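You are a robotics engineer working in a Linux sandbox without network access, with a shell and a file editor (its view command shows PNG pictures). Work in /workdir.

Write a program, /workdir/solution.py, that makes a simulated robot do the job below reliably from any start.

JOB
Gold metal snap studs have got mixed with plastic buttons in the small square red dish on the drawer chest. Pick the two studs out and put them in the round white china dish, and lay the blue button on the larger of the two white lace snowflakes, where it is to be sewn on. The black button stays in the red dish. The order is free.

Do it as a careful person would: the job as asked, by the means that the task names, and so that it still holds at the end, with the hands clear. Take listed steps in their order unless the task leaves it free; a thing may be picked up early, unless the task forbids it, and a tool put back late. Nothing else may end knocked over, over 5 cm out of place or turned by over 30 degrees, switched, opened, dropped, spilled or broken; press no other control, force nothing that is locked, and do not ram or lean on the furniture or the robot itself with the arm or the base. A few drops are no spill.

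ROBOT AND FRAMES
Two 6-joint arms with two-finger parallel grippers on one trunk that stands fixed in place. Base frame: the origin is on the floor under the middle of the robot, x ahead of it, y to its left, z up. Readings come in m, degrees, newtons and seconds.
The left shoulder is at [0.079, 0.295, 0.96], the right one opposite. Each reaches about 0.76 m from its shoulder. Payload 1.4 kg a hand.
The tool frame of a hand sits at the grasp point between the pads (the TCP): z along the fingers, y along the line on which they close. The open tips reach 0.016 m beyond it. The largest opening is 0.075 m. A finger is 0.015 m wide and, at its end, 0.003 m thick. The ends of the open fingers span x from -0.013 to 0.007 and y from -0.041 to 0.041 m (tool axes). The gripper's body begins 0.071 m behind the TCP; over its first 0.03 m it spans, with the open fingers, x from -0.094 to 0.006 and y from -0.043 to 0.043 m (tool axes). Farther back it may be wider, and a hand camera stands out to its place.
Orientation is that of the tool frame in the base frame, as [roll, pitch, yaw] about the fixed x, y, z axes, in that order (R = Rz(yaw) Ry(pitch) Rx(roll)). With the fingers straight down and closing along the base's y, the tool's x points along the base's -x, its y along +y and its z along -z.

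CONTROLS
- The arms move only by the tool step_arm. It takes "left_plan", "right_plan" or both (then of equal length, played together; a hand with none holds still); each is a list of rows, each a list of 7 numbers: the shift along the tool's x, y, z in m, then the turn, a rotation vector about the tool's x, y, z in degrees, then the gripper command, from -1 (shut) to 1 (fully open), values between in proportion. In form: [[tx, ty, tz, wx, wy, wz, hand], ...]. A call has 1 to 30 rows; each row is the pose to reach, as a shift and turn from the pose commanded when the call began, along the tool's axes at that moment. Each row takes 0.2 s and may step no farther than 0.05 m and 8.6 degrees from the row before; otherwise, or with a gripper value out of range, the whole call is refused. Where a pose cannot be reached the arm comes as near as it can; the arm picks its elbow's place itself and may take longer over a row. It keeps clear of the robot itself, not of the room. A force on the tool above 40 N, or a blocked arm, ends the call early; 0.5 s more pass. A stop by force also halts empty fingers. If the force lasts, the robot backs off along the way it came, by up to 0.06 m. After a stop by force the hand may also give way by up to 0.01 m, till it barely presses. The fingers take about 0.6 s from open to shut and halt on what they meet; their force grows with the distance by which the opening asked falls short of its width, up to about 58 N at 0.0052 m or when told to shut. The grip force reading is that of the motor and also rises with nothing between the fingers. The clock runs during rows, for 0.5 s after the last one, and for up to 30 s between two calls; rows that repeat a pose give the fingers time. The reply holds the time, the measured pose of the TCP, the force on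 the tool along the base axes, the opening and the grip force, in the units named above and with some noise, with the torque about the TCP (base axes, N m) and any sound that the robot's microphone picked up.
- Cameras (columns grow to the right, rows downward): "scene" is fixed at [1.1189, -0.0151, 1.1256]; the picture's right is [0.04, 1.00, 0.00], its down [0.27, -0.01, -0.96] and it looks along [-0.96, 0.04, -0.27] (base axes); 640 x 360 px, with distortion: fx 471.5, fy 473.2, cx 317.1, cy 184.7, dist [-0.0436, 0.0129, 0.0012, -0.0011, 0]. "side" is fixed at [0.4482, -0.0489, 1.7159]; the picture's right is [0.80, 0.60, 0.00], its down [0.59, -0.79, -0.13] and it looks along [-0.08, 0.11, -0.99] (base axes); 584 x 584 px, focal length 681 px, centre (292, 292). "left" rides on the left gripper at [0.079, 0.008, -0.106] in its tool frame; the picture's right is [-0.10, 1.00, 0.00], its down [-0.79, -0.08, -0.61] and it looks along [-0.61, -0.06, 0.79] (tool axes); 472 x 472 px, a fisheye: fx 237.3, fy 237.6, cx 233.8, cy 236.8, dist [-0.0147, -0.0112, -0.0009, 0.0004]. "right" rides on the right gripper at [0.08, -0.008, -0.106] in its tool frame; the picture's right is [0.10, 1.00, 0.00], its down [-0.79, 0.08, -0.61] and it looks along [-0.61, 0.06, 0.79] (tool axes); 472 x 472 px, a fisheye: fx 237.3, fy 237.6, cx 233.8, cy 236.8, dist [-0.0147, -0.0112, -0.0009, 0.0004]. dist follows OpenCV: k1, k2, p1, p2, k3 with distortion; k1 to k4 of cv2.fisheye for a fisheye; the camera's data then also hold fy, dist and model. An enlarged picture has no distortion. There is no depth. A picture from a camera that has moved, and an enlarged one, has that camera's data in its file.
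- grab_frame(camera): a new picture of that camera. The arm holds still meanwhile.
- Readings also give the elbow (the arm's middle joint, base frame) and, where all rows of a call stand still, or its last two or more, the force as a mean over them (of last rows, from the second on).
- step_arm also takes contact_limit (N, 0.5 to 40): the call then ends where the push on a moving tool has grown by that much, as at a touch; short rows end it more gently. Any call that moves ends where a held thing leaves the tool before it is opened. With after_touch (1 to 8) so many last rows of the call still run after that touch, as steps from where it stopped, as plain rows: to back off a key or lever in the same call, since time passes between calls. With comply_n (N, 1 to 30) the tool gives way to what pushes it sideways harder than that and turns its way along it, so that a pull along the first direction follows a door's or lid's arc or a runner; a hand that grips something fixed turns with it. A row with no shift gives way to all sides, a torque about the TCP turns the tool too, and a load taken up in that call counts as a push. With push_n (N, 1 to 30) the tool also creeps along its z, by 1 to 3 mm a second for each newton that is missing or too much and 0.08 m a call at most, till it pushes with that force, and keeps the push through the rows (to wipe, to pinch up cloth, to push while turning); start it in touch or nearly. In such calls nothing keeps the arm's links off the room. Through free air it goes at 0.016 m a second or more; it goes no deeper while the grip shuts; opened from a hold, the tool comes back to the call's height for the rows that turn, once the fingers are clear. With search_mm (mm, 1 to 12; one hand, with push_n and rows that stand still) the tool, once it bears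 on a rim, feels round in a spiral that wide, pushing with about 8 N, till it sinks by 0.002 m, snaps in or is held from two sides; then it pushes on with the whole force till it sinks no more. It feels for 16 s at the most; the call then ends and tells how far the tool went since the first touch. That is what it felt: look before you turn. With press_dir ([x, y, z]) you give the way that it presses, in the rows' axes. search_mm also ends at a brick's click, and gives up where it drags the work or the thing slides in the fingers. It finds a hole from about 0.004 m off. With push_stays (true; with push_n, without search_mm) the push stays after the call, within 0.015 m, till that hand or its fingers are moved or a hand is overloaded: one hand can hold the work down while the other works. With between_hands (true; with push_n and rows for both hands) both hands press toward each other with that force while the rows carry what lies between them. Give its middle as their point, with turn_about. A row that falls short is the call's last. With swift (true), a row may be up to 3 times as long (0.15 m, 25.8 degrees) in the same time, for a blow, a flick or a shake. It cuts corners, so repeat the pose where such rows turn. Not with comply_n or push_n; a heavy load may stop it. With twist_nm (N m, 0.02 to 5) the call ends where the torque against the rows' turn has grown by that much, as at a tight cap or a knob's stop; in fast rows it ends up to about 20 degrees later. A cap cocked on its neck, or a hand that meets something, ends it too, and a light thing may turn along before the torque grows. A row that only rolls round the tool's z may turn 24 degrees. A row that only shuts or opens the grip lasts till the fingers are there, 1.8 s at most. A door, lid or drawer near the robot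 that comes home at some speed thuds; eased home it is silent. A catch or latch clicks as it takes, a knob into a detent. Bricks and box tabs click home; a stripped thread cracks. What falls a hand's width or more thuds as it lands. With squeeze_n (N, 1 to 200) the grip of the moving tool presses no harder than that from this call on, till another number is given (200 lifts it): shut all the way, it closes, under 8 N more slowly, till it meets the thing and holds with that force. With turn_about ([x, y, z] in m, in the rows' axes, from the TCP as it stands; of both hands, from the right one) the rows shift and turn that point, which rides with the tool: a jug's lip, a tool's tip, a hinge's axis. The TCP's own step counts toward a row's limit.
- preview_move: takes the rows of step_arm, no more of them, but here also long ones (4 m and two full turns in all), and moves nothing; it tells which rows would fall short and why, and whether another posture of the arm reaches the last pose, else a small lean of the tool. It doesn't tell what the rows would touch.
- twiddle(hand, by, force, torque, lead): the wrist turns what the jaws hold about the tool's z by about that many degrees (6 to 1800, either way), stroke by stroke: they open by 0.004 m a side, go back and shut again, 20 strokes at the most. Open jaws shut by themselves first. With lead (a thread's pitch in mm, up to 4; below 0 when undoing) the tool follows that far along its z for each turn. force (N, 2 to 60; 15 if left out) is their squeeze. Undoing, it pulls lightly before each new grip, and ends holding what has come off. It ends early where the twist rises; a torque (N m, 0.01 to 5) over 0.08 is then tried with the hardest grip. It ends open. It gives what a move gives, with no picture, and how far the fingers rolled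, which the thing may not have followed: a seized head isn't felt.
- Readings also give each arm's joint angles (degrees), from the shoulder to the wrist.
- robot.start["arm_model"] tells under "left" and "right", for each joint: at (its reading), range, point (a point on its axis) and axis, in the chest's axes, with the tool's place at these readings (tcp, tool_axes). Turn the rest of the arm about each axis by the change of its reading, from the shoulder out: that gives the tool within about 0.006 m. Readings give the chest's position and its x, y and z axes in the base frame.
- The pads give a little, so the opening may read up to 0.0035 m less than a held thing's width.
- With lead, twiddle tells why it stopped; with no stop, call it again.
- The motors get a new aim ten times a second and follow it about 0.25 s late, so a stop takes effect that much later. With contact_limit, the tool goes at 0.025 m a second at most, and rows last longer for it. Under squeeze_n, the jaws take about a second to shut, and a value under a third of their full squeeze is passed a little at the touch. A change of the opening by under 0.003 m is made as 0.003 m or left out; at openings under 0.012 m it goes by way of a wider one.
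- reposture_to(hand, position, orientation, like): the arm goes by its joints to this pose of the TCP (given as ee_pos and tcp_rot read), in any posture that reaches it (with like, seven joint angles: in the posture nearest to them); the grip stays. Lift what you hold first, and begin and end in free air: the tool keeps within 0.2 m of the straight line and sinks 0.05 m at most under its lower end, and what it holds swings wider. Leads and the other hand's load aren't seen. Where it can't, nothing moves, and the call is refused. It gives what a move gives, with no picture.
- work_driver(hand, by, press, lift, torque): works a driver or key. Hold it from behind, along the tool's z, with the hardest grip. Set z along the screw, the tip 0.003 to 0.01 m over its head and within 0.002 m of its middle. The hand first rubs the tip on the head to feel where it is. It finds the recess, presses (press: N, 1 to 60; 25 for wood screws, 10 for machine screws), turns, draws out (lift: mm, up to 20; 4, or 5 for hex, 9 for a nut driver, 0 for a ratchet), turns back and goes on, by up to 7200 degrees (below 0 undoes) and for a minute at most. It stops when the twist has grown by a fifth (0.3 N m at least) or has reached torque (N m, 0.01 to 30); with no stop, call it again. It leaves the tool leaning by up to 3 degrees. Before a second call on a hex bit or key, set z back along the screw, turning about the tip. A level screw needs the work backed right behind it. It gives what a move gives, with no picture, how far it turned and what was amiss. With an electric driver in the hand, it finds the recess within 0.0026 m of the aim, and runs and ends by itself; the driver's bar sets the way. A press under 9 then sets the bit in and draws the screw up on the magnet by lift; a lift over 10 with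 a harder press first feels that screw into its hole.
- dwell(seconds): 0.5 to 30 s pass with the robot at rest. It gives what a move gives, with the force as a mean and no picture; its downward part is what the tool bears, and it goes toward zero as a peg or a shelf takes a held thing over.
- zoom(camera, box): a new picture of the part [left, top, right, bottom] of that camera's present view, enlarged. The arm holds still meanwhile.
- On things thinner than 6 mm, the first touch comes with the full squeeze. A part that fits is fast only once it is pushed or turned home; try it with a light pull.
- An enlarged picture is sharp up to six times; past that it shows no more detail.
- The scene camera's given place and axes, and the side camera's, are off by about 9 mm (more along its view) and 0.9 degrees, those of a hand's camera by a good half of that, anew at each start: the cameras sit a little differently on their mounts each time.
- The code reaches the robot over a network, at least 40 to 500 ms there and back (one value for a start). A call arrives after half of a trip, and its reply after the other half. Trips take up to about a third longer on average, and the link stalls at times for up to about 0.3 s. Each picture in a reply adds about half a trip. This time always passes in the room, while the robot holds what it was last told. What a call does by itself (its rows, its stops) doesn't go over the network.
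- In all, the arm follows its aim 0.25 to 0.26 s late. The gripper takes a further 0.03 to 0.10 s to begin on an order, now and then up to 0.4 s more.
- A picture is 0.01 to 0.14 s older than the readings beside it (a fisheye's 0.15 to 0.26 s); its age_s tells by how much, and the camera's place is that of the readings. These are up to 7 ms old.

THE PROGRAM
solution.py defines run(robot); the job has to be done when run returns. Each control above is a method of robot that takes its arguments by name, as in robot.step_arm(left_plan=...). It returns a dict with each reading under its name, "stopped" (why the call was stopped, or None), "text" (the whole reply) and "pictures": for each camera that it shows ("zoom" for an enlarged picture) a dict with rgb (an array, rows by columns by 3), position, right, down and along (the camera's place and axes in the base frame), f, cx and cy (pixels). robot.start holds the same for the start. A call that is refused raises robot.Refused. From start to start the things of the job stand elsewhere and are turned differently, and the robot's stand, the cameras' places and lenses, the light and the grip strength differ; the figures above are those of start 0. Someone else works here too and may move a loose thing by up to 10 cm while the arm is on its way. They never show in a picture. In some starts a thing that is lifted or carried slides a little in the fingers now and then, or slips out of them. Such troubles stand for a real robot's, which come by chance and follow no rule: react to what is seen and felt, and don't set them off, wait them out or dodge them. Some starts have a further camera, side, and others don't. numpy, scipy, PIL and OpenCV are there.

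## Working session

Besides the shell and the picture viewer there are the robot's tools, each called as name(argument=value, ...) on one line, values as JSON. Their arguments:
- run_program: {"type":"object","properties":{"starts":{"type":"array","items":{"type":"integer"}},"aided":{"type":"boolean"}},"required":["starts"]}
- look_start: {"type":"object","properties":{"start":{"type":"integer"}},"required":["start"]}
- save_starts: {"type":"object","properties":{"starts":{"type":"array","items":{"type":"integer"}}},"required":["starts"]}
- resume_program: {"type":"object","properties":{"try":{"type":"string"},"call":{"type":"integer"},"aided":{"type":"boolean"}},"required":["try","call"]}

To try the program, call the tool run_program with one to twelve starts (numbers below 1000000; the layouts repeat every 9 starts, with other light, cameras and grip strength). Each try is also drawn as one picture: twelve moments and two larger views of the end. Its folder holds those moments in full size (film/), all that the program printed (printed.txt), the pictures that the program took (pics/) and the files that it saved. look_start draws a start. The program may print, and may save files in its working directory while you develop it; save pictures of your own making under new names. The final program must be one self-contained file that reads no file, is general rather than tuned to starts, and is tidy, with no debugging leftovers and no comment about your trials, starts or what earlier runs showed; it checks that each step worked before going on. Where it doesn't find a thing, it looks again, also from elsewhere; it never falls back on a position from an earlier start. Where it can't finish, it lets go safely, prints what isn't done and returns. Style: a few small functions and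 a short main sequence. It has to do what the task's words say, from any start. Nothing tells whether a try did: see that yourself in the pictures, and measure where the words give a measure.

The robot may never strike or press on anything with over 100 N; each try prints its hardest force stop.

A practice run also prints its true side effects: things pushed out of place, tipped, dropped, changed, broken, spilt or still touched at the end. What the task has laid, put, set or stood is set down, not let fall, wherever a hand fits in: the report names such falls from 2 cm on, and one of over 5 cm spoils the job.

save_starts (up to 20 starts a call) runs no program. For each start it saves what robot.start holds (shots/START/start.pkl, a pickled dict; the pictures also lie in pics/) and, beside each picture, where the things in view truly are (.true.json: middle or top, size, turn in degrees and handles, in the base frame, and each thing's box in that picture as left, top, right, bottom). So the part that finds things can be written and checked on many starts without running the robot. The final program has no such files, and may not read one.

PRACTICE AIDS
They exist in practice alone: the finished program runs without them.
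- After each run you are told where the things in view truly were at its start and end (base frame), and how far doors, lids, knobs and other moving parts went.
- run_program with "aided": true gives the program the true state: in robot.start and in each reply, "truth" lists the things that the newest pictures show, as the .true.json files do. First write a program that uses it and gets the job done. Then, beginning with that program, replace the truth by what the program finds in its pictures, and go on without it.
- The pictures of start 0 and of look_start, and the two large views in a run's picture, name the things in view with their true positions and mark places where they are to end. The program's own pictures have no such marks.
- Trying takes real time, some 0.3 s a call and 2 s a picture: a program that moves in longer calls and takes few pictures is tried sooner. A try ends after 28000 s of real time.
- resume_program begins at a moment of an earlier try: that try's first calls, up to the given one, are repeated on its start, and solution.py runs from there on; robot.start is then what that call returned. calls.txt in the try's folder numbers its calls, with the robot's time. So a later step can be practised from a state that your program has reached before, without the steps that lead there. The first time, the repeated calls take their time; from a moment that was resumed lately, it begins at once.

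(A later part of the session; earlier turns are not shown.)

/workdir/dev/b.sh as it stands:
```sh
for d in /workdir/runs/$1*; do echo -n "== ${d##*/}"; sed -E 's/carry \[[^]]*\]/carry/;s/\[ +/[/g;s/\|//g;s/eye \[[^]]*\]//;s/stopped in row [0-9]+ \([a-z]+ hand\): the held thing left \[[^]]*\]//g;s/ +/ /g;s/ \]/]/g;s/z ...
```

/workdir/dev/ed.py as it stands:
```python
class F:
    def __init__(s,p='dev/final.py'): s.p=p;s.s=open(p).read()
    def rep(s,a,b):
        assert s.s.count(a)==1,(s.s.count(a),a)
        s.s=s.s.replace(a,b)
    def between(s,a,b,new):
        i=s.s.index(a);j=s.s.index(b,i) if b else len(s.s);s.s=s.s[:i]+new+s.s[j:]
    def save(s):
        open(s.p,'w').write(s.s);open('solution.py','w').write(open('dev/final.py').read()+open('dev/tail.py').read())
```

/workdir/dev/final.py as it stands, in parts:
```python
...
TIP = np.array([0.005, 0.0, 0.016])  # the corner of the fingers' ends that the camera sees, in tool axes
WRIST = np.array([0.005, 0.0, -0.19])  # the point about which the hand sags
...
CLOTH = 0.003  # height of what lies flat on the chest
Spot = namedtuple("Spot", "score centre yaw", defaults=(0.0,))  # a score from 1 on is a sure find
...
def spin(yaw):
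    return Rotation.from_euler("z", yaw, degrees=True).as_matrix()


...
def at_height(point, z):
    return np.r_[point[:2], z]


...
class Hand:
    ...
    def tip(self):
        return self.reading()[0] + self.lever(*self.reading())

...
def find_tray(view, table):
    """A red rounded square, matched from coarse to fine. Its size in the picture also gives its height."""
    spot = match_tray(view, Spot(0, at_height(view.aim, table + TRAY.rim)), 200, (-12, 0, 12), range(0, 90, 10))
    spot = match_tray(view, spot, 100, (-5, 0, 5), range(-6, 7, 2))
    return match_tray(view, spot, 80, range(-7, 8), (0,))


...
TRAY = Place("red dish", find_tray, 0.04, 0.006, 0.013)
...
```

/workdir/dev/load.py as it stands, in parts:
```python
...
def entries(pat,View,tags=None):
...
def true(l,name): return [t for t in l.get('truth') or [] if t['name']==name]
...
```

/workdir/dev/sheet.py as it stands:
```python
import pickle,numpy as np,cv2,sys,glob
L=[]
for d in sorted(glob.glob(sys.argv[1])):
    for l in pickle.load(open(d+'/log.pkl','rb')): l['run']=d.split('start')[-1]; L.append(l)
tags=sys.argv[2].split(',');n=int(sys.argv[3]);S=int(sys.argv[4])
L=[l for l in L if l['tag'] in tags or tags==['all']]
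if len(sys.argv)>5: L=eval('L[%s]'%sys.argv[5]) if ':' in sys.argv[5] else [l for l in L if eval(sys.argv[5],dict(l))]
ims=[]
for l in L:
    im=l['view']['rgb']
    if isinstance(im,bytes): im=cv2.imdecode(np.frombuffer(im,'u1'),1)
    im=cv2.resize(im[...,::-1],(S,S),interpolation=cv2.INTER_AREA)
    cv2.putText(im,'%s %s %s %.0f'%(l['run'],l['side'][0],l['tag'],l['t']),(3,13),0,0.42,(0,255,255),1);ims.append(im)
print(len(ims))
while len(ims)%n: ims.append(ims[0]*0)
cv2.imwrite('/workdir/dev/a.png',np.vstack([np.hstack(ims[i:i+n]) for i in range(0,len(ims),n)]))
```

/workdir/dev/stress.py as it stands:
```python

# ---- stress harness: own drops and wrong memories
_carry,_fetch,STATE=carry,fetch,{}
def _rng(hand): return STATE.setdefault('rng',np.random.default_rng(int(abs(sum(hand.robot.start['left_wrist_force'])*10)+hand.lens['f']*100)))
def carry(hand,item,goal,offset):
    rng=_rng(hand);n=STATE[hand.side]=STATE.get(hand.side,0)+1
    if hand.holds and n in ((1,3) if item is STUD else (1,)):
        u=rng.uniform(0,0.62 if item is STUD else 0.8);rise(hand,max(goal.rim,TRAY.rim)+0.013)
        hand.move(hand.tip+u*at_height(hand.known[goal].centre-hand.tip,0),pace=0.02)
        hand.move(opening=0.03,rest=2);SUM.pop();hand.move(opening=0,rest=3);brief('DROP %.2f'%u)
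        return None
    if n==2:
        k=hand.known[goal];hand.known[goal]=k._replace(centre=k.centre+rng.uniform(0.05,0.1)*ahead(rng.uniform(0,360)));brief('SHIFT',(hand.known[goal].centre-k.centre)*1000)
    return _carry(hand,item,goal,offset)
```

```bash
cd /workdir; sh dev/b.sh 015 | sed -E 's/rel z/down/g'
```

```text
== 015_start37
 right table 759 sag [-1.1 2. -0.3] 
 t36 loose [430.6 -6.2 760.9] 
 plan None r0.2 yaw10 lean4 b2 op22 z64.7 z78.9 z72.1 shut g0.9 rel [4.7 1.9 0.7] g21.8 lean1.9 roll-0.0 
 t92 loose [431.8 -7.9 760.9] 
 plan None r0.1 yaw0 lean4 b2 op22 z64.6 z64.5 shut g11.7 rel [1.6 -0.5 0.7] g11.7 lean4.6 roll-0.0 
 lean 1.5 bite 3 yaw 40 z61.4 shut g0.0 rel [-0.5 -0.5 0.7] g21.9 lean2.1 roll-0.8 
 lean 4 bite 2 yaw -40 z62.1 shut g11.7 rel [-0.4 -0.1 0.7] g11.7 lean5.1 roll0.7 
 lean 8 bite 0.5 yaw 40 z61.0 z61.0 shut g3.6 rel [-1. 1. 0.7] g3.6 lean8.1 roll0.1 
 plan 1.50 [482.3 -79.4 757.9] 0 UP r0.8 yaw-60 lean2 b1 op20 z62.8 z62.5 z62.7 shut g11.6 rel None g11.6 lean1.1 roll0.2 
 plan 1.53 [480.1 -71.7 757.9] 0 UP r0.1 yaw0 lean18 b7 op23 z61.4 shut g1.7 rel [3.5 -1.8 3.5] g22.6 lean20.8 roll0.1 
 plan 2.00 [486.1 -90.9 757.9] 0 UP r0.1 yaw0 lean2 b6 op22 z61.5 shut g11.9 rel [4.3 0.7 3.5] g11.7 lean3.1 roll-0.0 
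 plan 2.44 [484.3 -70.2 757.9] 0 UP r0.1 yaw10 lean18 b7 op23 z61.2 shut g0.0 rel [-0.4 0.1 3.5] g23.0 lean20.9 roll-0.2 
 plan 2.44 [462.3 -103.4 757.9] 0 UP r0.0 yaw-10 lean2 b5 op23 z61.1 shut g11.7 rel [1.8 0.2 3.5] g11.6 lean3.3 roll0.1 
 plan 2.10 [482.3 -71.9 757.9] 0 UP r1.6 yaw-60 lean2 b-0 op19 z62.9 z62.8 z62.7 shut g3.6 rel [0.7 -1.5 3.5] g3.6 lean1.2 roll0.2 
 t536 loose [429.3 29.1 765.] 
 plan 0.48 [479.3 -68.7 757.9] 0 r0.1 yaw-40 lean2 b3 op23 z66.2 shut g11.6 rel [2.2 0.2 0.7] g11.6 lean2.3 roll1.4 
 lean 4 bite 0.5 yaw 0 z61.5 z61.5 shut g11.7 rel [-0.7 0.6 0.7] g11.7 lean3.9 roll-0.0 
 lean 1.5 bite 3 yaw 40 z61.4 shut g0.5 rel [2. -0.4 0.7] g22.6 lean1.3 roll-0.0 
 lean 4 bite 2 yaw -40 z62.8 z62.3 z62.3 shut g11.6 rel [4. 1. 0.7] g11.6 lean2.2 roll-0.9 
 plan 2.45 [480.1 -73.7 757.9] 0 UP r0.1 yaw30 lean2 b5 op23 z61.5 shut g11.9 rel [1.6 -0.5 3.5] g11.9 lean3.2 roll-0.5 
 plan 2.69 [480.8 -74.9 757.9] 0 UP r1.8 yaw-60 lean2 b-0 op19 z63.0 z62.9 shut g11.9 rel [1.2 0.6 3.5] g11.9 lean1.5 roll0.4 
 plan 2.70 [479.3 -72.2 757.9] 0 UP r3.2 yaw50 lean13 b9 op23 z60.9 shut g11.7 rel [5.9 -0.9 3.5] g11.6 lean13.8 roll-0.4 
 plan 2.67 [479.8 -71.9 757.9] 0 UP r2.0 yaw-110 lean13 b2 op23 z64.2 z64.3 shut g11.6 rel [3.7 -0.2 3.5] g11.6 lean12.4 roll0.5 
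 plan 2.69 [480.1 -73.9 757.9] 0 UP r3.2 yaw60 lean13 b6 op23 z61.3 shut g11.7 rel [2. -1.6 3.5] g11.7 lean14.1 roll-1.0 
 plan 2.65 [480.3 -74.9 757.9] 0 UP r1.8 yaw60 lean24 b5 op23 z61.7 z60.9 shut g0.0 rel [6.5 0.8 3.5] g23.0 lean24.7 roll-0.2 
 plan 2.65 [471.8 -65.4 757.9] 0 UP r0.0 yaw40 lean2 b5 op23 z61.9 shut g11.6 rel [3.3 -0.6 3.5] g11.6 lean1.7 roll-0.5 
 plan 2.68 [483.8 -73.7 757.9] 0 UP r1.4 yaw-60 lean2 b-0 op19 z62.8 z62.9 shut g11.7 rel [0.5 -1. 3.5] g11.7 lean1.4 roll0.3 
 plan 2.70 [480.1 -72.7 757.9] 0 UP r3.4 yaw-110 lean18 b5 op23 z64.4 z64.6 shut g11.6 rel [5.4 -0.8 3.5] g11.6 lean17.8 roll0.3
== 015_start38
 right table 755 sag [-2. 2.7 4.5] 
 t38 loose [372.1 32.7 761.3] 
 plan None r0.2 yaw-50 lean2 b3 op22 z66.0 z65.9 shut g12.0 rel [2.2 -0. 0.7] g12.0 lean2.0 roll0.6 
 lean 1.5 bite 3 yaw 40 z60.7 shut g12.0 rel [0.1 2.3 0.7] g11.8 lean1.6 roll-0.4 
 lean 4 bite 2 yaw -40 z62.4 shut g0.0 rel [-0.5 0.6 0.7] g22.0 lean6.0 roll1.3 
 lean 8 bite 0.5 yaw 40 z60.7 shut g0.0 rel [-0.8 0.1 0.7] g22.0 lean8.9 roll-0.6 
 lean 4 bite 0.5 yaw 0 z61.1 z61.3 shut g12.0 rel [0.9 0.5 0.7] g11.6 lean4.2 roll-0.4 
 lean 1.5 bite 3 yaw 40 z61.1 shut g3.6 rel [0.2 2. 0.7] g3.6 lean1.4 roll-0.4 
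 plan 2.60 [422.9 -68.3 758.3] 0 UP r0.0 yaw10 lean2 b5 op23 z61.1 shut g11.6 rel [1.1 1.1 3.5] g11.6 lean2.9 roll-0.4 
 plan 2.57 [421.4 -65. 758.3] 0 UP r0.1 yaw20 lean18 b7 op23 z60.3 shut g11.6 rel [2.8 0.8 3.5] g11.6 lean19.5 roll-0.1 
 plan 2.08 [422.9 -65.5 758.3] 0 UP r0.0 yaw10 lean2 b5 op23 z61.0 shut g11.6 rel [4.3 0.6 3.5] g11.6 lean2.5 roll-0.4 
 plan 2.68 [421.1 -66.3 758.3] 0 UP r0.0 yaw10 lean2 b3 op23 z61.4 shut g11.6 rel [1.5 -1.4 3.5] g11.6 lean2.5 roll-0.3 
 plan 2.65 [419.1 -67.5 758.3] 0 UP r0.0 yaw40 lean2 b5 op23 z60.7 shut g11.6 rel [2.5 0.1 3.5] g11.6 lean1.7 roll-0.5 
 plan 2.69 [421.4 -64.3 758.3] 0 UP r0.1 yaw20 lean18 b7 op23 z60.1 shut g11.6 rel [2.8 -2.5 3.5] g11.6 lean19.3 roll0.3 
 plan 2.65 [420.9 -66. 758.3] 0 UP r0.0 yaw10 lean2 b4 op23 z61.3 z61.3 shut g11.6 rel [0.9 1.2 3.5] g11.6 lean1.4 roll-0.3 
 plan 2.63 [419.1 -67.3 758.3] 0 UP r0.0 yaw40 lean2 b5 op23 z60.9 shut g11.6 rel [1.8 -0.8 3.5] g11.6 lean1.7 roll-0.3 
 plan 2.62 [421.4 -65.5 758.3] 0 UP r0.1 yaw20 lean18 b6 op23 z60.1 shut g11.6 rel [2.1 2.5 3.5] g11.6 lean19.4 roll-0.1 
 plan 2.71 [421.4 -64.3 758.3] 0 UP r0.0 yaw10 lean2 b5 op23 z60.9 shut g11.6 rel [1.3 1.2 3.5] g11.6 lean2.5 roll-0.3 
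 plan 2.60 [418.4 -67. 758.3] 0 UP r0.0 yaw30 lean2 b5 op23 z60.9 shut g11.6 rel [2.9 0.1 3.5] g11.6 lean2.3 roll-0.8 
 plan 2.70 [419.9 -64. 758.3] 0 UP r0.0 yaw0 lean2 b8 op23 z61.2 shut g11.6 rel [5.6 0.5 3.5] g11.6 lean3.2 roll-0.1 
 plan 2.71 [421.6 -64.8 758.3] 0 UP r0.0 yaw10 lean2 b4 op23 z61.2 shut g12.0 rel [2.7 -0.2 3.5] g12.0 lean2.3 roll-0.3 
 plan 2.66 [420.6 -67.5 758.3] 0 UP r0.0 yaw20 lean2 b5 op23 z61.1 shut g11.6 rel [3.5 -0.5 3.5] g11.6 lean2.5 roll-0.4 
 plan 2.49 [421.4 -66. 758.3] 0 UP r0.1 yaw20 lean13 b6 op23 z60.5 shut g11.6 rel [2.3 -0.5 3.5] g11.6 lean14.0 roll-0.3 
 plan 2.72 [421.6 -64.8 758.3] 0 UP r0.0 yaw0 lean2 b4 op23 z61.1 shut g11.6 rel [-0.3 0.1 3.5] g11.6 lean2.8 roll-0.3 
 plan 1.55 [422.9 -64.8 758.3] 0 UP r0.0 yaw0 lean2 b5 op23 z61.3 shut g11.6 rel [3.3 2.3 3.5] g11.6 lean3.0 roll0.1 
 plan 2.58 [423.9 -66.3 758.3] 0 UP r0.1 yaw20 lean18 b7 op23 z60.3 shut g3.6 rel [3. 0.8 3.5] g3.6 lean20.3 roll-0.4
== 015_start40
 right table 758 sag [0. 0.5 2.5] 
 t40 loose [430.4 -51.2 760.5] 
 plan None r0.2 yaw0 lean4 b2 op22 z64.0 shut g11.4 rel [-0.6 -0.4 0.7] g11.4 lean5.2 roll0.0 
 lean 1.5 bite 3 yaw 40 z62.0 shut g11.2 rel [2. -0. 0.7] g11.2 lean1.7 roll-0.8 
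 lean 4 bite 2 yaw -40 z61.4 shut g11.4 rel [-0. 0.4 0.7] g11.4 lean5.0 roll0.8 
 lean 8 bite 0.5 yaw 40 z61.6 z61.4 shut g0.0 rel [-0.5 1. 0.7] g22.0 lean8.4 roll-0.2 
 lean 4 bite 0.5 yaw 0 z61.4 z61.3 shut g3.5 rel [0.2 0.2 0.7] g3.5 lean4.8 roll-0.1 
 lean 1.5 bite 3 yaw 40 z62.3 z61.6 shut g3.5 rel [3.7 -0.9 0.7] g3.5 lean1.3 roll-0.5 
 lean 4 bite 2 yaw -40 z61.2 z61.4 shut g1.8 rel [0.2 0.5 0.7] g21.8 lean4.5 roll0.2 
 plan 1.31 [461.2 -101.7 757.5] 0 r1.0 yaw90 lean30 b0 op20 z61.9 z61.9 shut g0.0 rel [-0.2 0.5 0.7] g20.0 lean30.6 roll0.0 
 plan 1.88 [454.4 -97. 757.5] 0 r0.5 yaw20 lean13 b1 op21 z61.4 z61.0 z61.0 shut g7.9 rel [1.5 -2.6 0.7] g7.9 lean14.5 roll-0.5 
 lean 8 bite 0.5 yaw 0 z61.5 z61.3 shut g3.5 rel [-0. 0.1 0.7] g3.5 lean8.5 roll-0.2 
 plan 1.44 [476.9 -120.5 757.5] 0 UP r4.4 yaw60 lean8 b7 op23 z61.5 shut g11.2 rel [5.7 -0.2 3.5] g11.2 lean8.2 roll-0.6 
 plan 1.52 [481.9 -111.5 757.5] 0 UP r0.1 yaw10 lean2 b8 op23 z61.6 shut g3.7 rel [5.4 -0.5 3.5] g3.7 lean3.3 roll-0.3 
 plan 1.52 [476.4 -115. 757.5] 0 UP r0.1 yaw50 lean2 b3 op23 z62.2 z62.0 shut g11.4 rel [1.7 2. 3.5] g11.4 lean1.7 roll-0.7 
 plan 1.56 [476.7 -116.7 757.5] 0 UP r0.1 yaw50 lean2 b3 op23 z62.2 shut g11.4 rel [1. -0.3 3.5] g11.4 lean1.5 roll-1.2 
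 plan 0.66 [476.7 -113.2 757.5] 0 UP r0.0 yaw0 lean2 b5 op23 z61.6 shut g11.7 rel [3.2 -1.7 3.5] g11.7 lean2.9 roll0.0 
 plan 1.81 [479.7 -116.5 757.5] 0 UP r0.1 yaw50 lean2 b4 op23 z62.1 shut g11.7 rel [1.9 -0.7 3.5] g11.7 lean1.7 roll-0.7 
 plan 0.66 [478.2 -116.2 757.5] 0 UP r0.0 yaw0 lean2 b5 op23 z61.6 shut g3.7 rel [2.6 -1. 3.5] g3.5 lean2.9 roll-0.3 
 lean 4 bite 0.5 yaw 0 z61.6 z61.2 shut g0.0 rel [-0.9 0.1 0.7] g22.0 lean4.5 roll-0.1 
 lean 1.5 bite 3 yaw 0 z61.8 shut g4.0 rel [1. -0.5 0.7] g4.0 lean3.8 roll0.0 
 plan 0.83 [486.7 -112.2 757.5] 0 UP r0.7 yaw-60 lean2 b0 op23 z61.1 shut g11.4 rel [-0.4 1.2 3.5] g11.4 lean2.2 roll1.5 
 plan 1.46 [471.9 -119.2 757.5] 0 UP r0.5 yaw60 lean30 b5 op23 z61.6 shut g11.4 rel [0.9 -1. 3.5] g11.4 lean31.1 roll-0.9 
 plan 1.61 [480.4 -117. 757.5] 0 UP r2.0 yaw50 lean18 b4 op23 z61.5 z61.3 shut g11.2 rel [7.8 -0.7 3.5] g11.2 lean18.3 roll0.2 
 plan 0.73 [481.9 -111.5 757.5] 0 UP r1.1 yaw-110 lean2 b0 op23 z61.3 z61.0 shut g11.7 rel [-0.8 1.2 3.5] g11.7 lean0.6 roll0.7 
 plan 1.04 [472.2 -113.2 757.5] 0 UP r4.7 yaw70 lean30 b3 op23 z61.4 shut g0.9 rel None g22.9 lean30.9 roll-0.7
== 015_start43
 right table 753 sag [0.1 4.1 0.3] 
 t40 loose [371.2 -14.3 761.8] 
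 plan None r0.2 yaw-80 lean4 b2 op22 z67.1 z67.2 shut g11.6 rel [1.5 0.5 0.7] g11.6 lean3.7 roll0.7 
 lean 1.5 bite 3 yaw 40 z62.7 z62.6 shut g0.0 rel [1.9 0.8 0.7] g22.0 lean1.7 roll-0.3 
 plan 1.44 [419. -138. 758.8] 0 UP r0.1 yaw-90 lean2 b3 op23 z63.5 shut g11.3 rel [-0.7 -2.7 3.5] g11.3 lean1.0 roll0.4 
 plan 1.03 [417.7 -119.3 758.8] 0 UP r0.0 yaw10 lean2 b8 op23 z61.5 shut g11.9 rel [4.7 -0.3 3.5] g11.6 lean2.4 roll-0.2 
 plan 1.53 [423.5 -116.8 758.8] 0 UP r0.2 yaw20 lean13 b9 op23 z62.3 shut g11.6 rel [2.9 0.5 3.5] g11.6 lean15.0 roll-0.4 
 plan 2.73 [420.7 -117. 758.8] 0 UP r0.1 yaw10 lean18 b7 op23 z61.9 shut g11.6 rel [2.8 -0.7 3.5] g11.6 lean20.7 roll-0.4 
 plan 2.43 [421.2 -116.5 758.8] 0 UP r0.1 yaw0 lean18 b7 op23 z61.8 shut g3.5 rel [0.5 -0.3 3.5] g3.5 lean20.8 roll-0.1 
 t389 loose [369. -48.8 767.1] 
 plan None r0.2 yaw0 lean4 b1 op20 z64.9 shut g11.6 rel [1.8 0.9 0.7] g11.6 lean5.0 roll0.1 
 lean 4 bite 2 yaw -40 z62.4 shut g1.7 rel [-0.4 -0.7 0.7] g21.7 lean5.1 roll0.7 
 plan 1.82 [413.2 -99. 758.8] 0 UP r6.1 yaw-10 lean13 b0 op15 z61.9 z62.0 z62.3 shut g0.6 rel [-0.1 -0.9 3.5] g14.5 lean14.1 roll0.0 
 plan 2.65 [404. -114.3 758.8] 0 UP r0.0 yaw-30 lean2 b4 op23 z62.0 shut g3.8 rel [2.6 1. 3.5] g3.8 lean0.9 roll-4.9 
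 plan 2.07 [404.7 -130.8 758.8] 0 UP r0.0 yaw0 lean2 b4 op23 z61.6 shut g11.6 rel [2.2 0.2 3.5] g11.6 lean2.6 roll0.1 
 plan 2.55 [399.5 -92.5 758.8] 0 UP r0.0 yaw-10 lean2 b5 op23 z61.7 shut g11.6 rel [0.2 -3. 3.5] g11.6 lean2.6 roll0.3 
 plan 2.18 [418.2 -117.3 758.8] 0 UP r0.1 yaw80 lean2 b2 op23 z64.0 z63.9 shut g11.6 rel [1.7 -1. 3.5] g11.6 lean1.4 roll-0.0 
 plan 0.78 [420.7 -120.5 758.8] 0 UP r0.0 yaw0 lean2 b5 op23 z61.5 shut g11.6 rel [3.1 1.3 3.5] g11.6 lean2.6 roll-0.3 
 plan 1.91 [422. -118. 758.8] 0 UP r0.1 yaw80 lean2 b4 op23 z64.2 shut g11.6 rel [-0.1 0.1 3.5] g11.6 lean1.3 roll-1.1 
 plan 1.92 [419.5 -120.8 758.8] 0 UP r0.1 yaw-60 lean2 b7 op23 z62.7 shut g11.6 rel [4.5 -0.1 3.5] g11.6 lean2.0 roll0.7 
 plan 1.39 [436.2 -132. 758.8] 0 UP r0.1 yaw-30 lean2 b2 op22 z62.0 shut g3.5 rel [2.1 0.8 3.5] g3.5 lean-0.4 roll-5.7 
 lean 8 bite 0.5 yaw 40 z63.1 z62.4 z62.7 shut g0.0 rel [0. -0.1 0.7] g22.0 lean7.8 roll0.3 
 lean 4 bite 0.5 yaw 0 z62.2 shut g3.8 rel [1. -0.3 0.7] g3.8 lean5.5 roll-0.3 
 plan 1.71 [438. -142.5 758.8] 0 UP r0.0 yaw-20 lean2 b5 op23 z61.6 shut g3.8 rel [1.8 -1.2 3.5] g3.8 lean2.4 roll0.6 
 plan 1.76 [433.7 -124. 758.8] 0 UP r0.0 yaw-40 lean2 b7 op23 z62.1 shut g3.8 rel [4. 0.2 3.5] g3.8 lean2.3 roll1.2 
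 plan 1.62 [406.7 -91.5 758.8] 0 r0.2 yaw-100 lean2 b3 op23 z64.3 z65.0 shut g0.0 rel [2.9 -0.4 0.7] g22.9 lean0.8 roll2.0 
 plan 2.18 [418.7 -73.5 758.8] 0 r2.7 yaw-100 lean2 b1 op22 z64.8 shut g0.0 rel None g22.3 lean0.6 roll0.8
```

View /workdir/runs/015_start43/film.png

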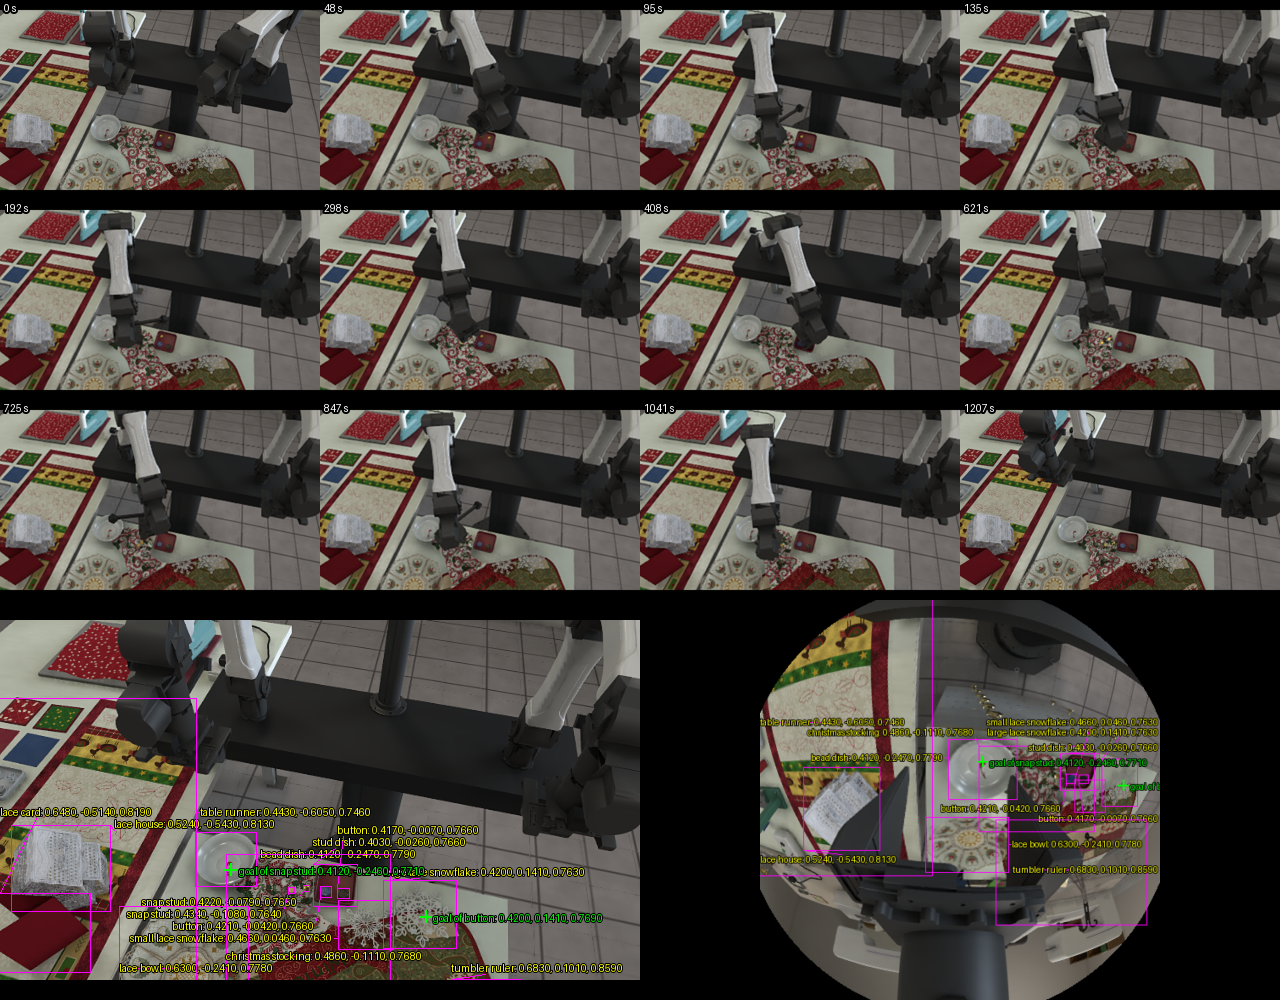

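```bash
cd /workdir; grep -A75 't36 loose' runs/015_start37/notes.txt | sed -E 's/ +/ /g;s/gap .*//' | cut -c1-150 | sed -n 18,76p;  python dev/sheet.py 'runs/015_start37' touch,lower,pick 10 160 't<90'
```

```text
r 51.1 lower want [-0.2 0.4 -3. ] moved [ 0.1 0.6 -1.2] at [428.6 -5.7 765.2] F [-0.6, -1.9, 1.7] 
 meas 2.45 [429. -4.5 761.6] rel [ 1.2 0.5 -3.6]
r 52.3 lower want [-0.4 -0.3 -3. ] moved [-0.1 0.1 -0.5] at [428.5 -5.6 764.7] F [-3.5, -3.2, 2.2] 
 meas 2.46 [428.5 -4.7 761.6] rel [ 0.7 0.6 -3.1]
r 53.4 lower want [ 0. 0. -3.] moved [ 0.2 -0.2 0. ] at [428.6 -5.9 764.7] F [-5.8, -4.5, 3.4] 
# z764.7
 meas 2.42 [427.2 -7.5 765.4] rel [-2.1 -0. 0.7]
r 54.8 rise want [ 2.1 1.7 18.2] moved [1. 0.2 3.8] at [429.6 -5.6 768.5] F [1.6, 1.2, -0.7] 
r 56.0 rise want [ 0. 0. 14.4] moved [-1.8 -1.3 6.9] at [427.9 -7. 775.4] F [1.6, 1.2, -1.3] 
r 56.9 rise want [0. 0. 7.5] moved [-0.8 -0.9 6.5] at [427.1 -7.9 781.9] F [0.2, -1.0, -2.4] 
 meas 2.60 [428.5 -6.5 765.4] rel [ 2. -0.1 -16.5]
r 58.1 lower want [ 0.1 -0.2 -5.2] moved [ 1.7 1.3 -0.6] at [428.8 -6.6 781.4] F [4.2, 2.6, -1.3] 
 meas 2.61 [428.2 -6.7 765.4] rel [ -0.5 0.4 -16. ]
r 59.2 lower want [-1. -1.1 -4.7] moved [-1.1 -0.8 -4. ] at [427.7 -7.4 777.4] F [-1.3, -1.8, -1.4] 
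 meas 2.55 [428.2 -6.7 765.4] rel [ 0.9 0.1 -12. ]
r 60.4 lower want [-0.4 -0.6 -3. ] moved [ 0.3 0.5 -0.1] at [428. -6.9 777.3] F [-2.8, -2.1, -0.6] 
 meas 2.54 [428. -6.5 765.4] rel [ 0.3 0.3 -11.9]
r 61.5 lower want [ 0. 0. -3.] moved [1.6 0.7 1.6] at [429.6 -6.2 778.9] F [-2.5, -1.7, 0.2] 
# z778.9
 meas 1.60 [422.7 -15. 779.6] rel [-11.2 -0.6 0.7]
r 62.8 rise want [0.5 0.4 3.9] moved [-0.7 -0.5 -0.2] at [428.9 -6.7 778.8] F [-0.5, -0.2, -0.7] 
r 63.7 rise want [0. 0. 4.1] moved [-0.8 -0.8 0.4] at [428.1 -7.5 779.2] F [4.7, 3.1, -0.3] 
r 64.7 rise want [0. 0. 3.7] moved [-1.7 -1.3 0.5] at [426.4 -8.7 779.7] F [-0.8, -1.1, -2.0] 
r 65.7 rise want [0. 0. 3.2] moved [1.1 0.8 3.3] at [427.5 -7.9 783. ] F [5.8, 4.2, -1.1] 
 meas 2.28 [423.2 -15. 779.6] rel [-8.1 -1.4 -3.3]
r 66.8 lower want [-5.4 -8.7 -3. ] moved [-5.1 -7. 1.3] at [422.4 -14.9 784.3] F [-0.3, 0.2, -1.2] 
 meas 2.35 [423.5 -17.5 779.6] rel [-1.2 -2.6 -4.6]
r 68.0 lower want [-0. -3. -3.] moved [ 0.9 -1.8 -0.1] at [423.3 -16.7 784.2] F [-0.3, -0.5, 0.6] 
 meas 2.41 [423.5 -17.5 779.6] rel [-0.5 -0.7 -4.6]
r 69.2 lower want [-0.6 -1.5 -3. ] moved [-0.7 -1.3 -3.6] at [422.6 -18. 780.6] F [2.0, 2.7, 1.2] 
 meas 2.39 [423.2 -18. 779.6] rel [ 0.4 -0.5 -1. ]
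r 70.3 lower want [-0.3 -1. -3. ] moved [ 0.7 -1.4 1.1] at [423.3 -19.4 781.7] F [-4.6, -5.0, -0.4] 
 meas 2.41 [423. -18.2 779.6] rel [ 0.7 0.9 -2.1]
r 71.5 lower want [ 0. 0. -3.] moved [ 0.2 -0.1 -1.3] at [423.5 -19.5 780.4] F [-5.0, -2.8, 0.7] 
 meas 2.40 [423. -18.2 779.6] rel [ 0.6 1.2 -0.8]
r 72.7 lower want [ 0. 0. -3.] moved [ 0.2 0.6 -3.4] at [423.7 -18.8 777.1] F [-6.4, -3.9, 1.0] 
 meas 2.29 [422.7 -18. 779.6] rel [0. 1.3 2.6]
r 73.8 lower want [-1.2 -0.5 -3. ] moved [-1.8 -0.9 -2.4] at [421.9 -19.7 774.6] F [-10.8, -8.1, 1.4] 
 meas 2.20 [420.5 -19.7 779.6] rel [-0.9 1. 5. ]
r 75.0 lower want [-1.5 -1. -3. ] moved [ 1. 0.5 -0.3] at [422.8 -19.2 774.3] F [-1.2, -0.6, 1.3] 
 meas 2.16 [422.2 -18.2 779.6] rel [0.3 1.1 5.3]
r 76.1 lower want [ 0. 0. -3.] moved [-0.2 -0.6 -1.7] at [422.6 -19.8 772.6] F [-5.6, -3.2, 1.3] 
 meas 2.15 [421.5 -19.7 779.6] rel [-0.7 0.9 7.1]
r 77.3 lower want [ 0. 0. -3.] moved [-0.2 0.3 -0.3] at [422.4 -19.5 772.3] F [-3.6, -2.6, 2.7] 
 meas 2.13 [421.2 -19.5 779.6] rel [-0.8 1. 7.4]
r 78.4 lower want [ 0. 0. -3.] moved [ 0.1 0. -0.2] at [422.5 -19.5 772.1] F [-2.6, -2.2, 3.7] 
# z772.1
 meas 2.34 [424.2 -14.7 772.8] rel [4.7 1.9 0.7]
r 81.1 pick want [0. 0. 0.] moved [ 1.2 -0.7 0.1] at [423.7 -20.3 772.2] F [4.0, 2.7, 5.0] 
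# shut g0.9
r 82.9 pick want [0. 0. 0.] moved [-0.2 0. 0.1] at [423.5 -20.2 772.3] F [3.2, 4.5, 4.7] 
r 84.1 rise want [ 1.3 1. 10.6] moved [-0.1 -0.3 0.7] at [423.4 -20.5 772.9] F [3.3, 3.7, 1.8] 
r 85.3 rise want [ 0. 0. 10.] moved [-0.7 -0. 1.2] at [422.7 -20.5 774.1] F [9.5, 7.7, -0.3] 
r 86.2 rise want [0. 0. 8.7] moved [-3.3 -3.2 4.1] at [419.4 -23.8 778.2] F [1.8, 1.0, -3.4] 
r 87.2 rise want [0. 0. 4.7] moved [2.1 1.7 7.4] at [421.5 -22.1 785.6] F [4.0, 4.6, -1.1] 
# rel [4.7 1.9 0.7] g21.8
# lean1.9 roll-0.0
r 88.6 rise want [ 3.5 2.7 29.3] moved [ 3.3 2.2 27.8] at [424.9 -19.9 813.4] F [0.2, 0.5, -1.5] 
r 90.3 want [ 31.3 -67.7 41.4] moved [ 32.7 -66.7 45.4] at [457.5 -86.6 858.9] F [4.7, 2.9, -0.5] 
26
```

View /workdir/dev/a.png

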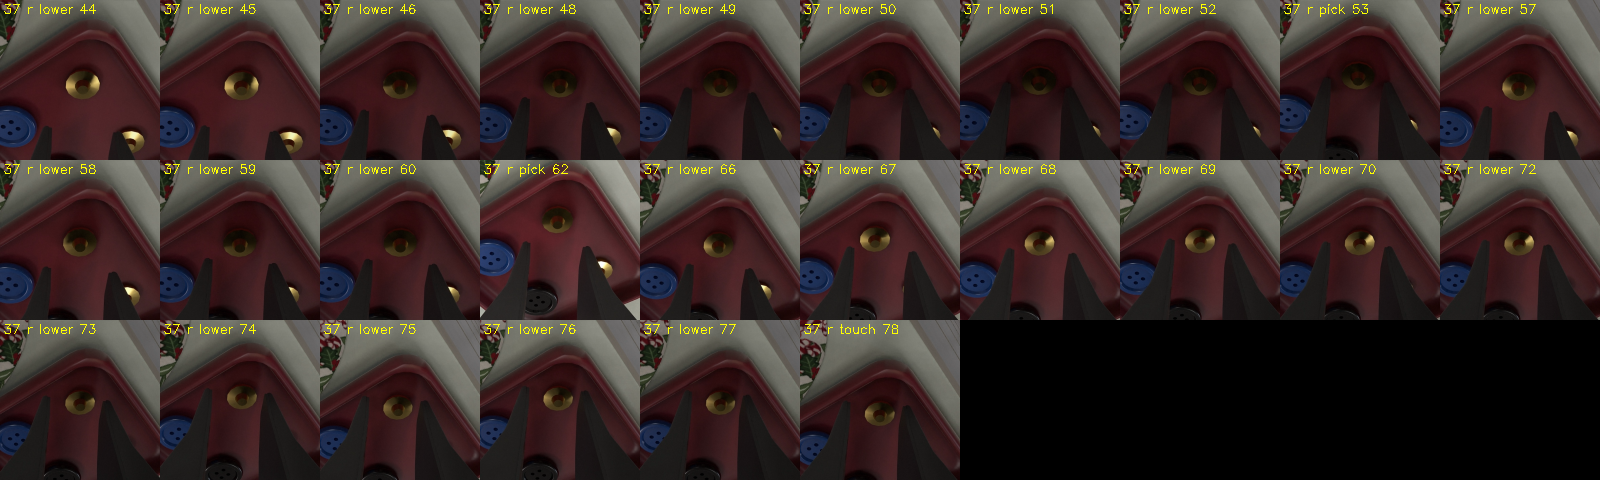

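```bash
cd /workdir; python - <<'E'
import json,glob
j=json.load(open(glob.glob('shots/*/pics/*scene*.true.json')[0]))
for t in (j if isinstance(j,list) else j.get('things',j)):
    if t['name'] in('stud dish','snap stud','button','bead dish'): print(t['name'],t.get('middle'),t.get('size'))
E
cat > dev/t20.py <<'E'
import sys,pickle,glob;sys.path.insert(0,'dev')
from final import *
from load import *
from multiprocessing import Pool
np.set_printoptions(suppress=True,precision=1,linewidth=200)
def corr(l):
    p,R=l['pose'];Z=spin(np.degrees(np.arctan2(*(p-l['pivot'])[1::-1])));E=Z@l['sag']@Z.T
    return (R-E.T@R)@(TIP-WRIST)
def work(a):
    d,side=a
    E=[(l,v) for l,v in entries(d,View,('locate','touch')) if l['side']==side]
    V=[(l,v) for l,v in E if l['tag']=='locate'][:2];T=[l for l,v in E if l['tag']=='touch']
    if not T: return None
    z=[]
    for l,v in V:
        v.place=v.place+corr(l);z.append(find_tray(v,0.759).centre[2]-0.007)
    return d,side,np.r_[z,(T[0]['pose'][0]+corr(T[0]))[2]]*1000,np.degrees(np.arccos(-T[0]['pose'][1][2,2]))
if __name__=='__main__':
    R=[r for r in Pool(4).map(work,[(d,s) for d in sorted(glob.glob('runs/01[34]*')) for s in('right','left')]) if r]
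    for d,s,o,l in R: print(d[-2:],s[0],o,'%.0f'%l,end=' | ')
    Z=np.array([o for _,_,o,_ in R]);print();print(Z.mean(0),Z.std(0),(Z[:,2]-Z[:,0]).std())
E
OMP_NUM_THREADS=1 python dev/t20.py
```

```text
snap stud None [0.013, 0.013, 0.004]
bead dish None [0.12, 0.117, 0.037]
snap stud None [0.013, 0.013, 0.004]
button None [0.022, 0.021, 0.004]
stud dish None [0.08, 0.08, 0.012]
button None [0.022, 0.021, 0.004]
27 r [762.  763.  764.9] 9 | 27 l [764.  765.  766.3] 2 | 32 r [763.  764.  763.9] 5 | 32 l [769.  768.  767.3] 14 | 33 r [765.  767.  765.9] 2 | 33 l [766.  766.  766.2] 9 | 34 r [762.  761.  764.9] 5 | 34 l [764.  764.  764.4] 8 | 35 r [759.  759.  762.7] 5 | 35 l [769.  769.  771.2] 18 | 36 r [763.  763.  766.7] 4 | 36 l [762.  763.  765.3] 9 | 37 r [762.  761.  766.3] 2 | 37 l [765. 765. 765.] 25 | 38 r [761. 760. 766.] 3 | 38 l [761.  762.  759.5] 8 | 39 r [759.  760.  765.3] 4 | 39 l [765.  765.  763.9] 13 | 40 r [762.  761.  764.4] 5 | 40 l [765.  765.  767.6] 24 | 43 r [763. 762. 766.] 2 | 43 l [764.  764.  763.7] 8 | 45 r [764.  764.  766.7] 4 | 45 l [763.  761.  764.3] 1 | 
[763.4 763.4 765.4] [2.4 2.5 2.1] 2.028665880195847
```

```bash
cd /workdir; cat > dev/e2.py <<'E'
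import sys;sys.path.insert(0,'dev')
from ed import F
f=F()
f.rep("CLOTH = 0.003  # height of what lies flat on the chest","CLOTH, TRAY_OUTLINE = 0.003, 0.01  # heights above the chest's top")
f.rep("Spot(0, at_height(view.aim, table + TRAY.rim))","Spot(0, at_height(view.aim, table + TRAY_OUTLINE))")
f.rep("hand.table = hand.known[TRAY].centre[2] - TRAY.rim","hand.table = hand.known[TRAY].centre[2] - TRAY_OUTLINE")
f.rep("at_height(view.aim, table + 0.003)","at_height(view.aim, table + CLOTH)")
f.rep("centre = at_height(centre, hand.tip[2] + item.edge)","centre = at_height(centre, min(hand.tip[2], hand.table + TRAY.floor + 0.005) + item.edge)")
f.rep("slack > max(0.007, 1.2 * drop)","slack > (0.007 if height < 0.003 else 0.015)")
f.save()
E
python dev/e2.py; cat dev/final.py dev/tail.py dev/stress.py > solution.py; python -c "import solution"
```

```text
(no output)
```

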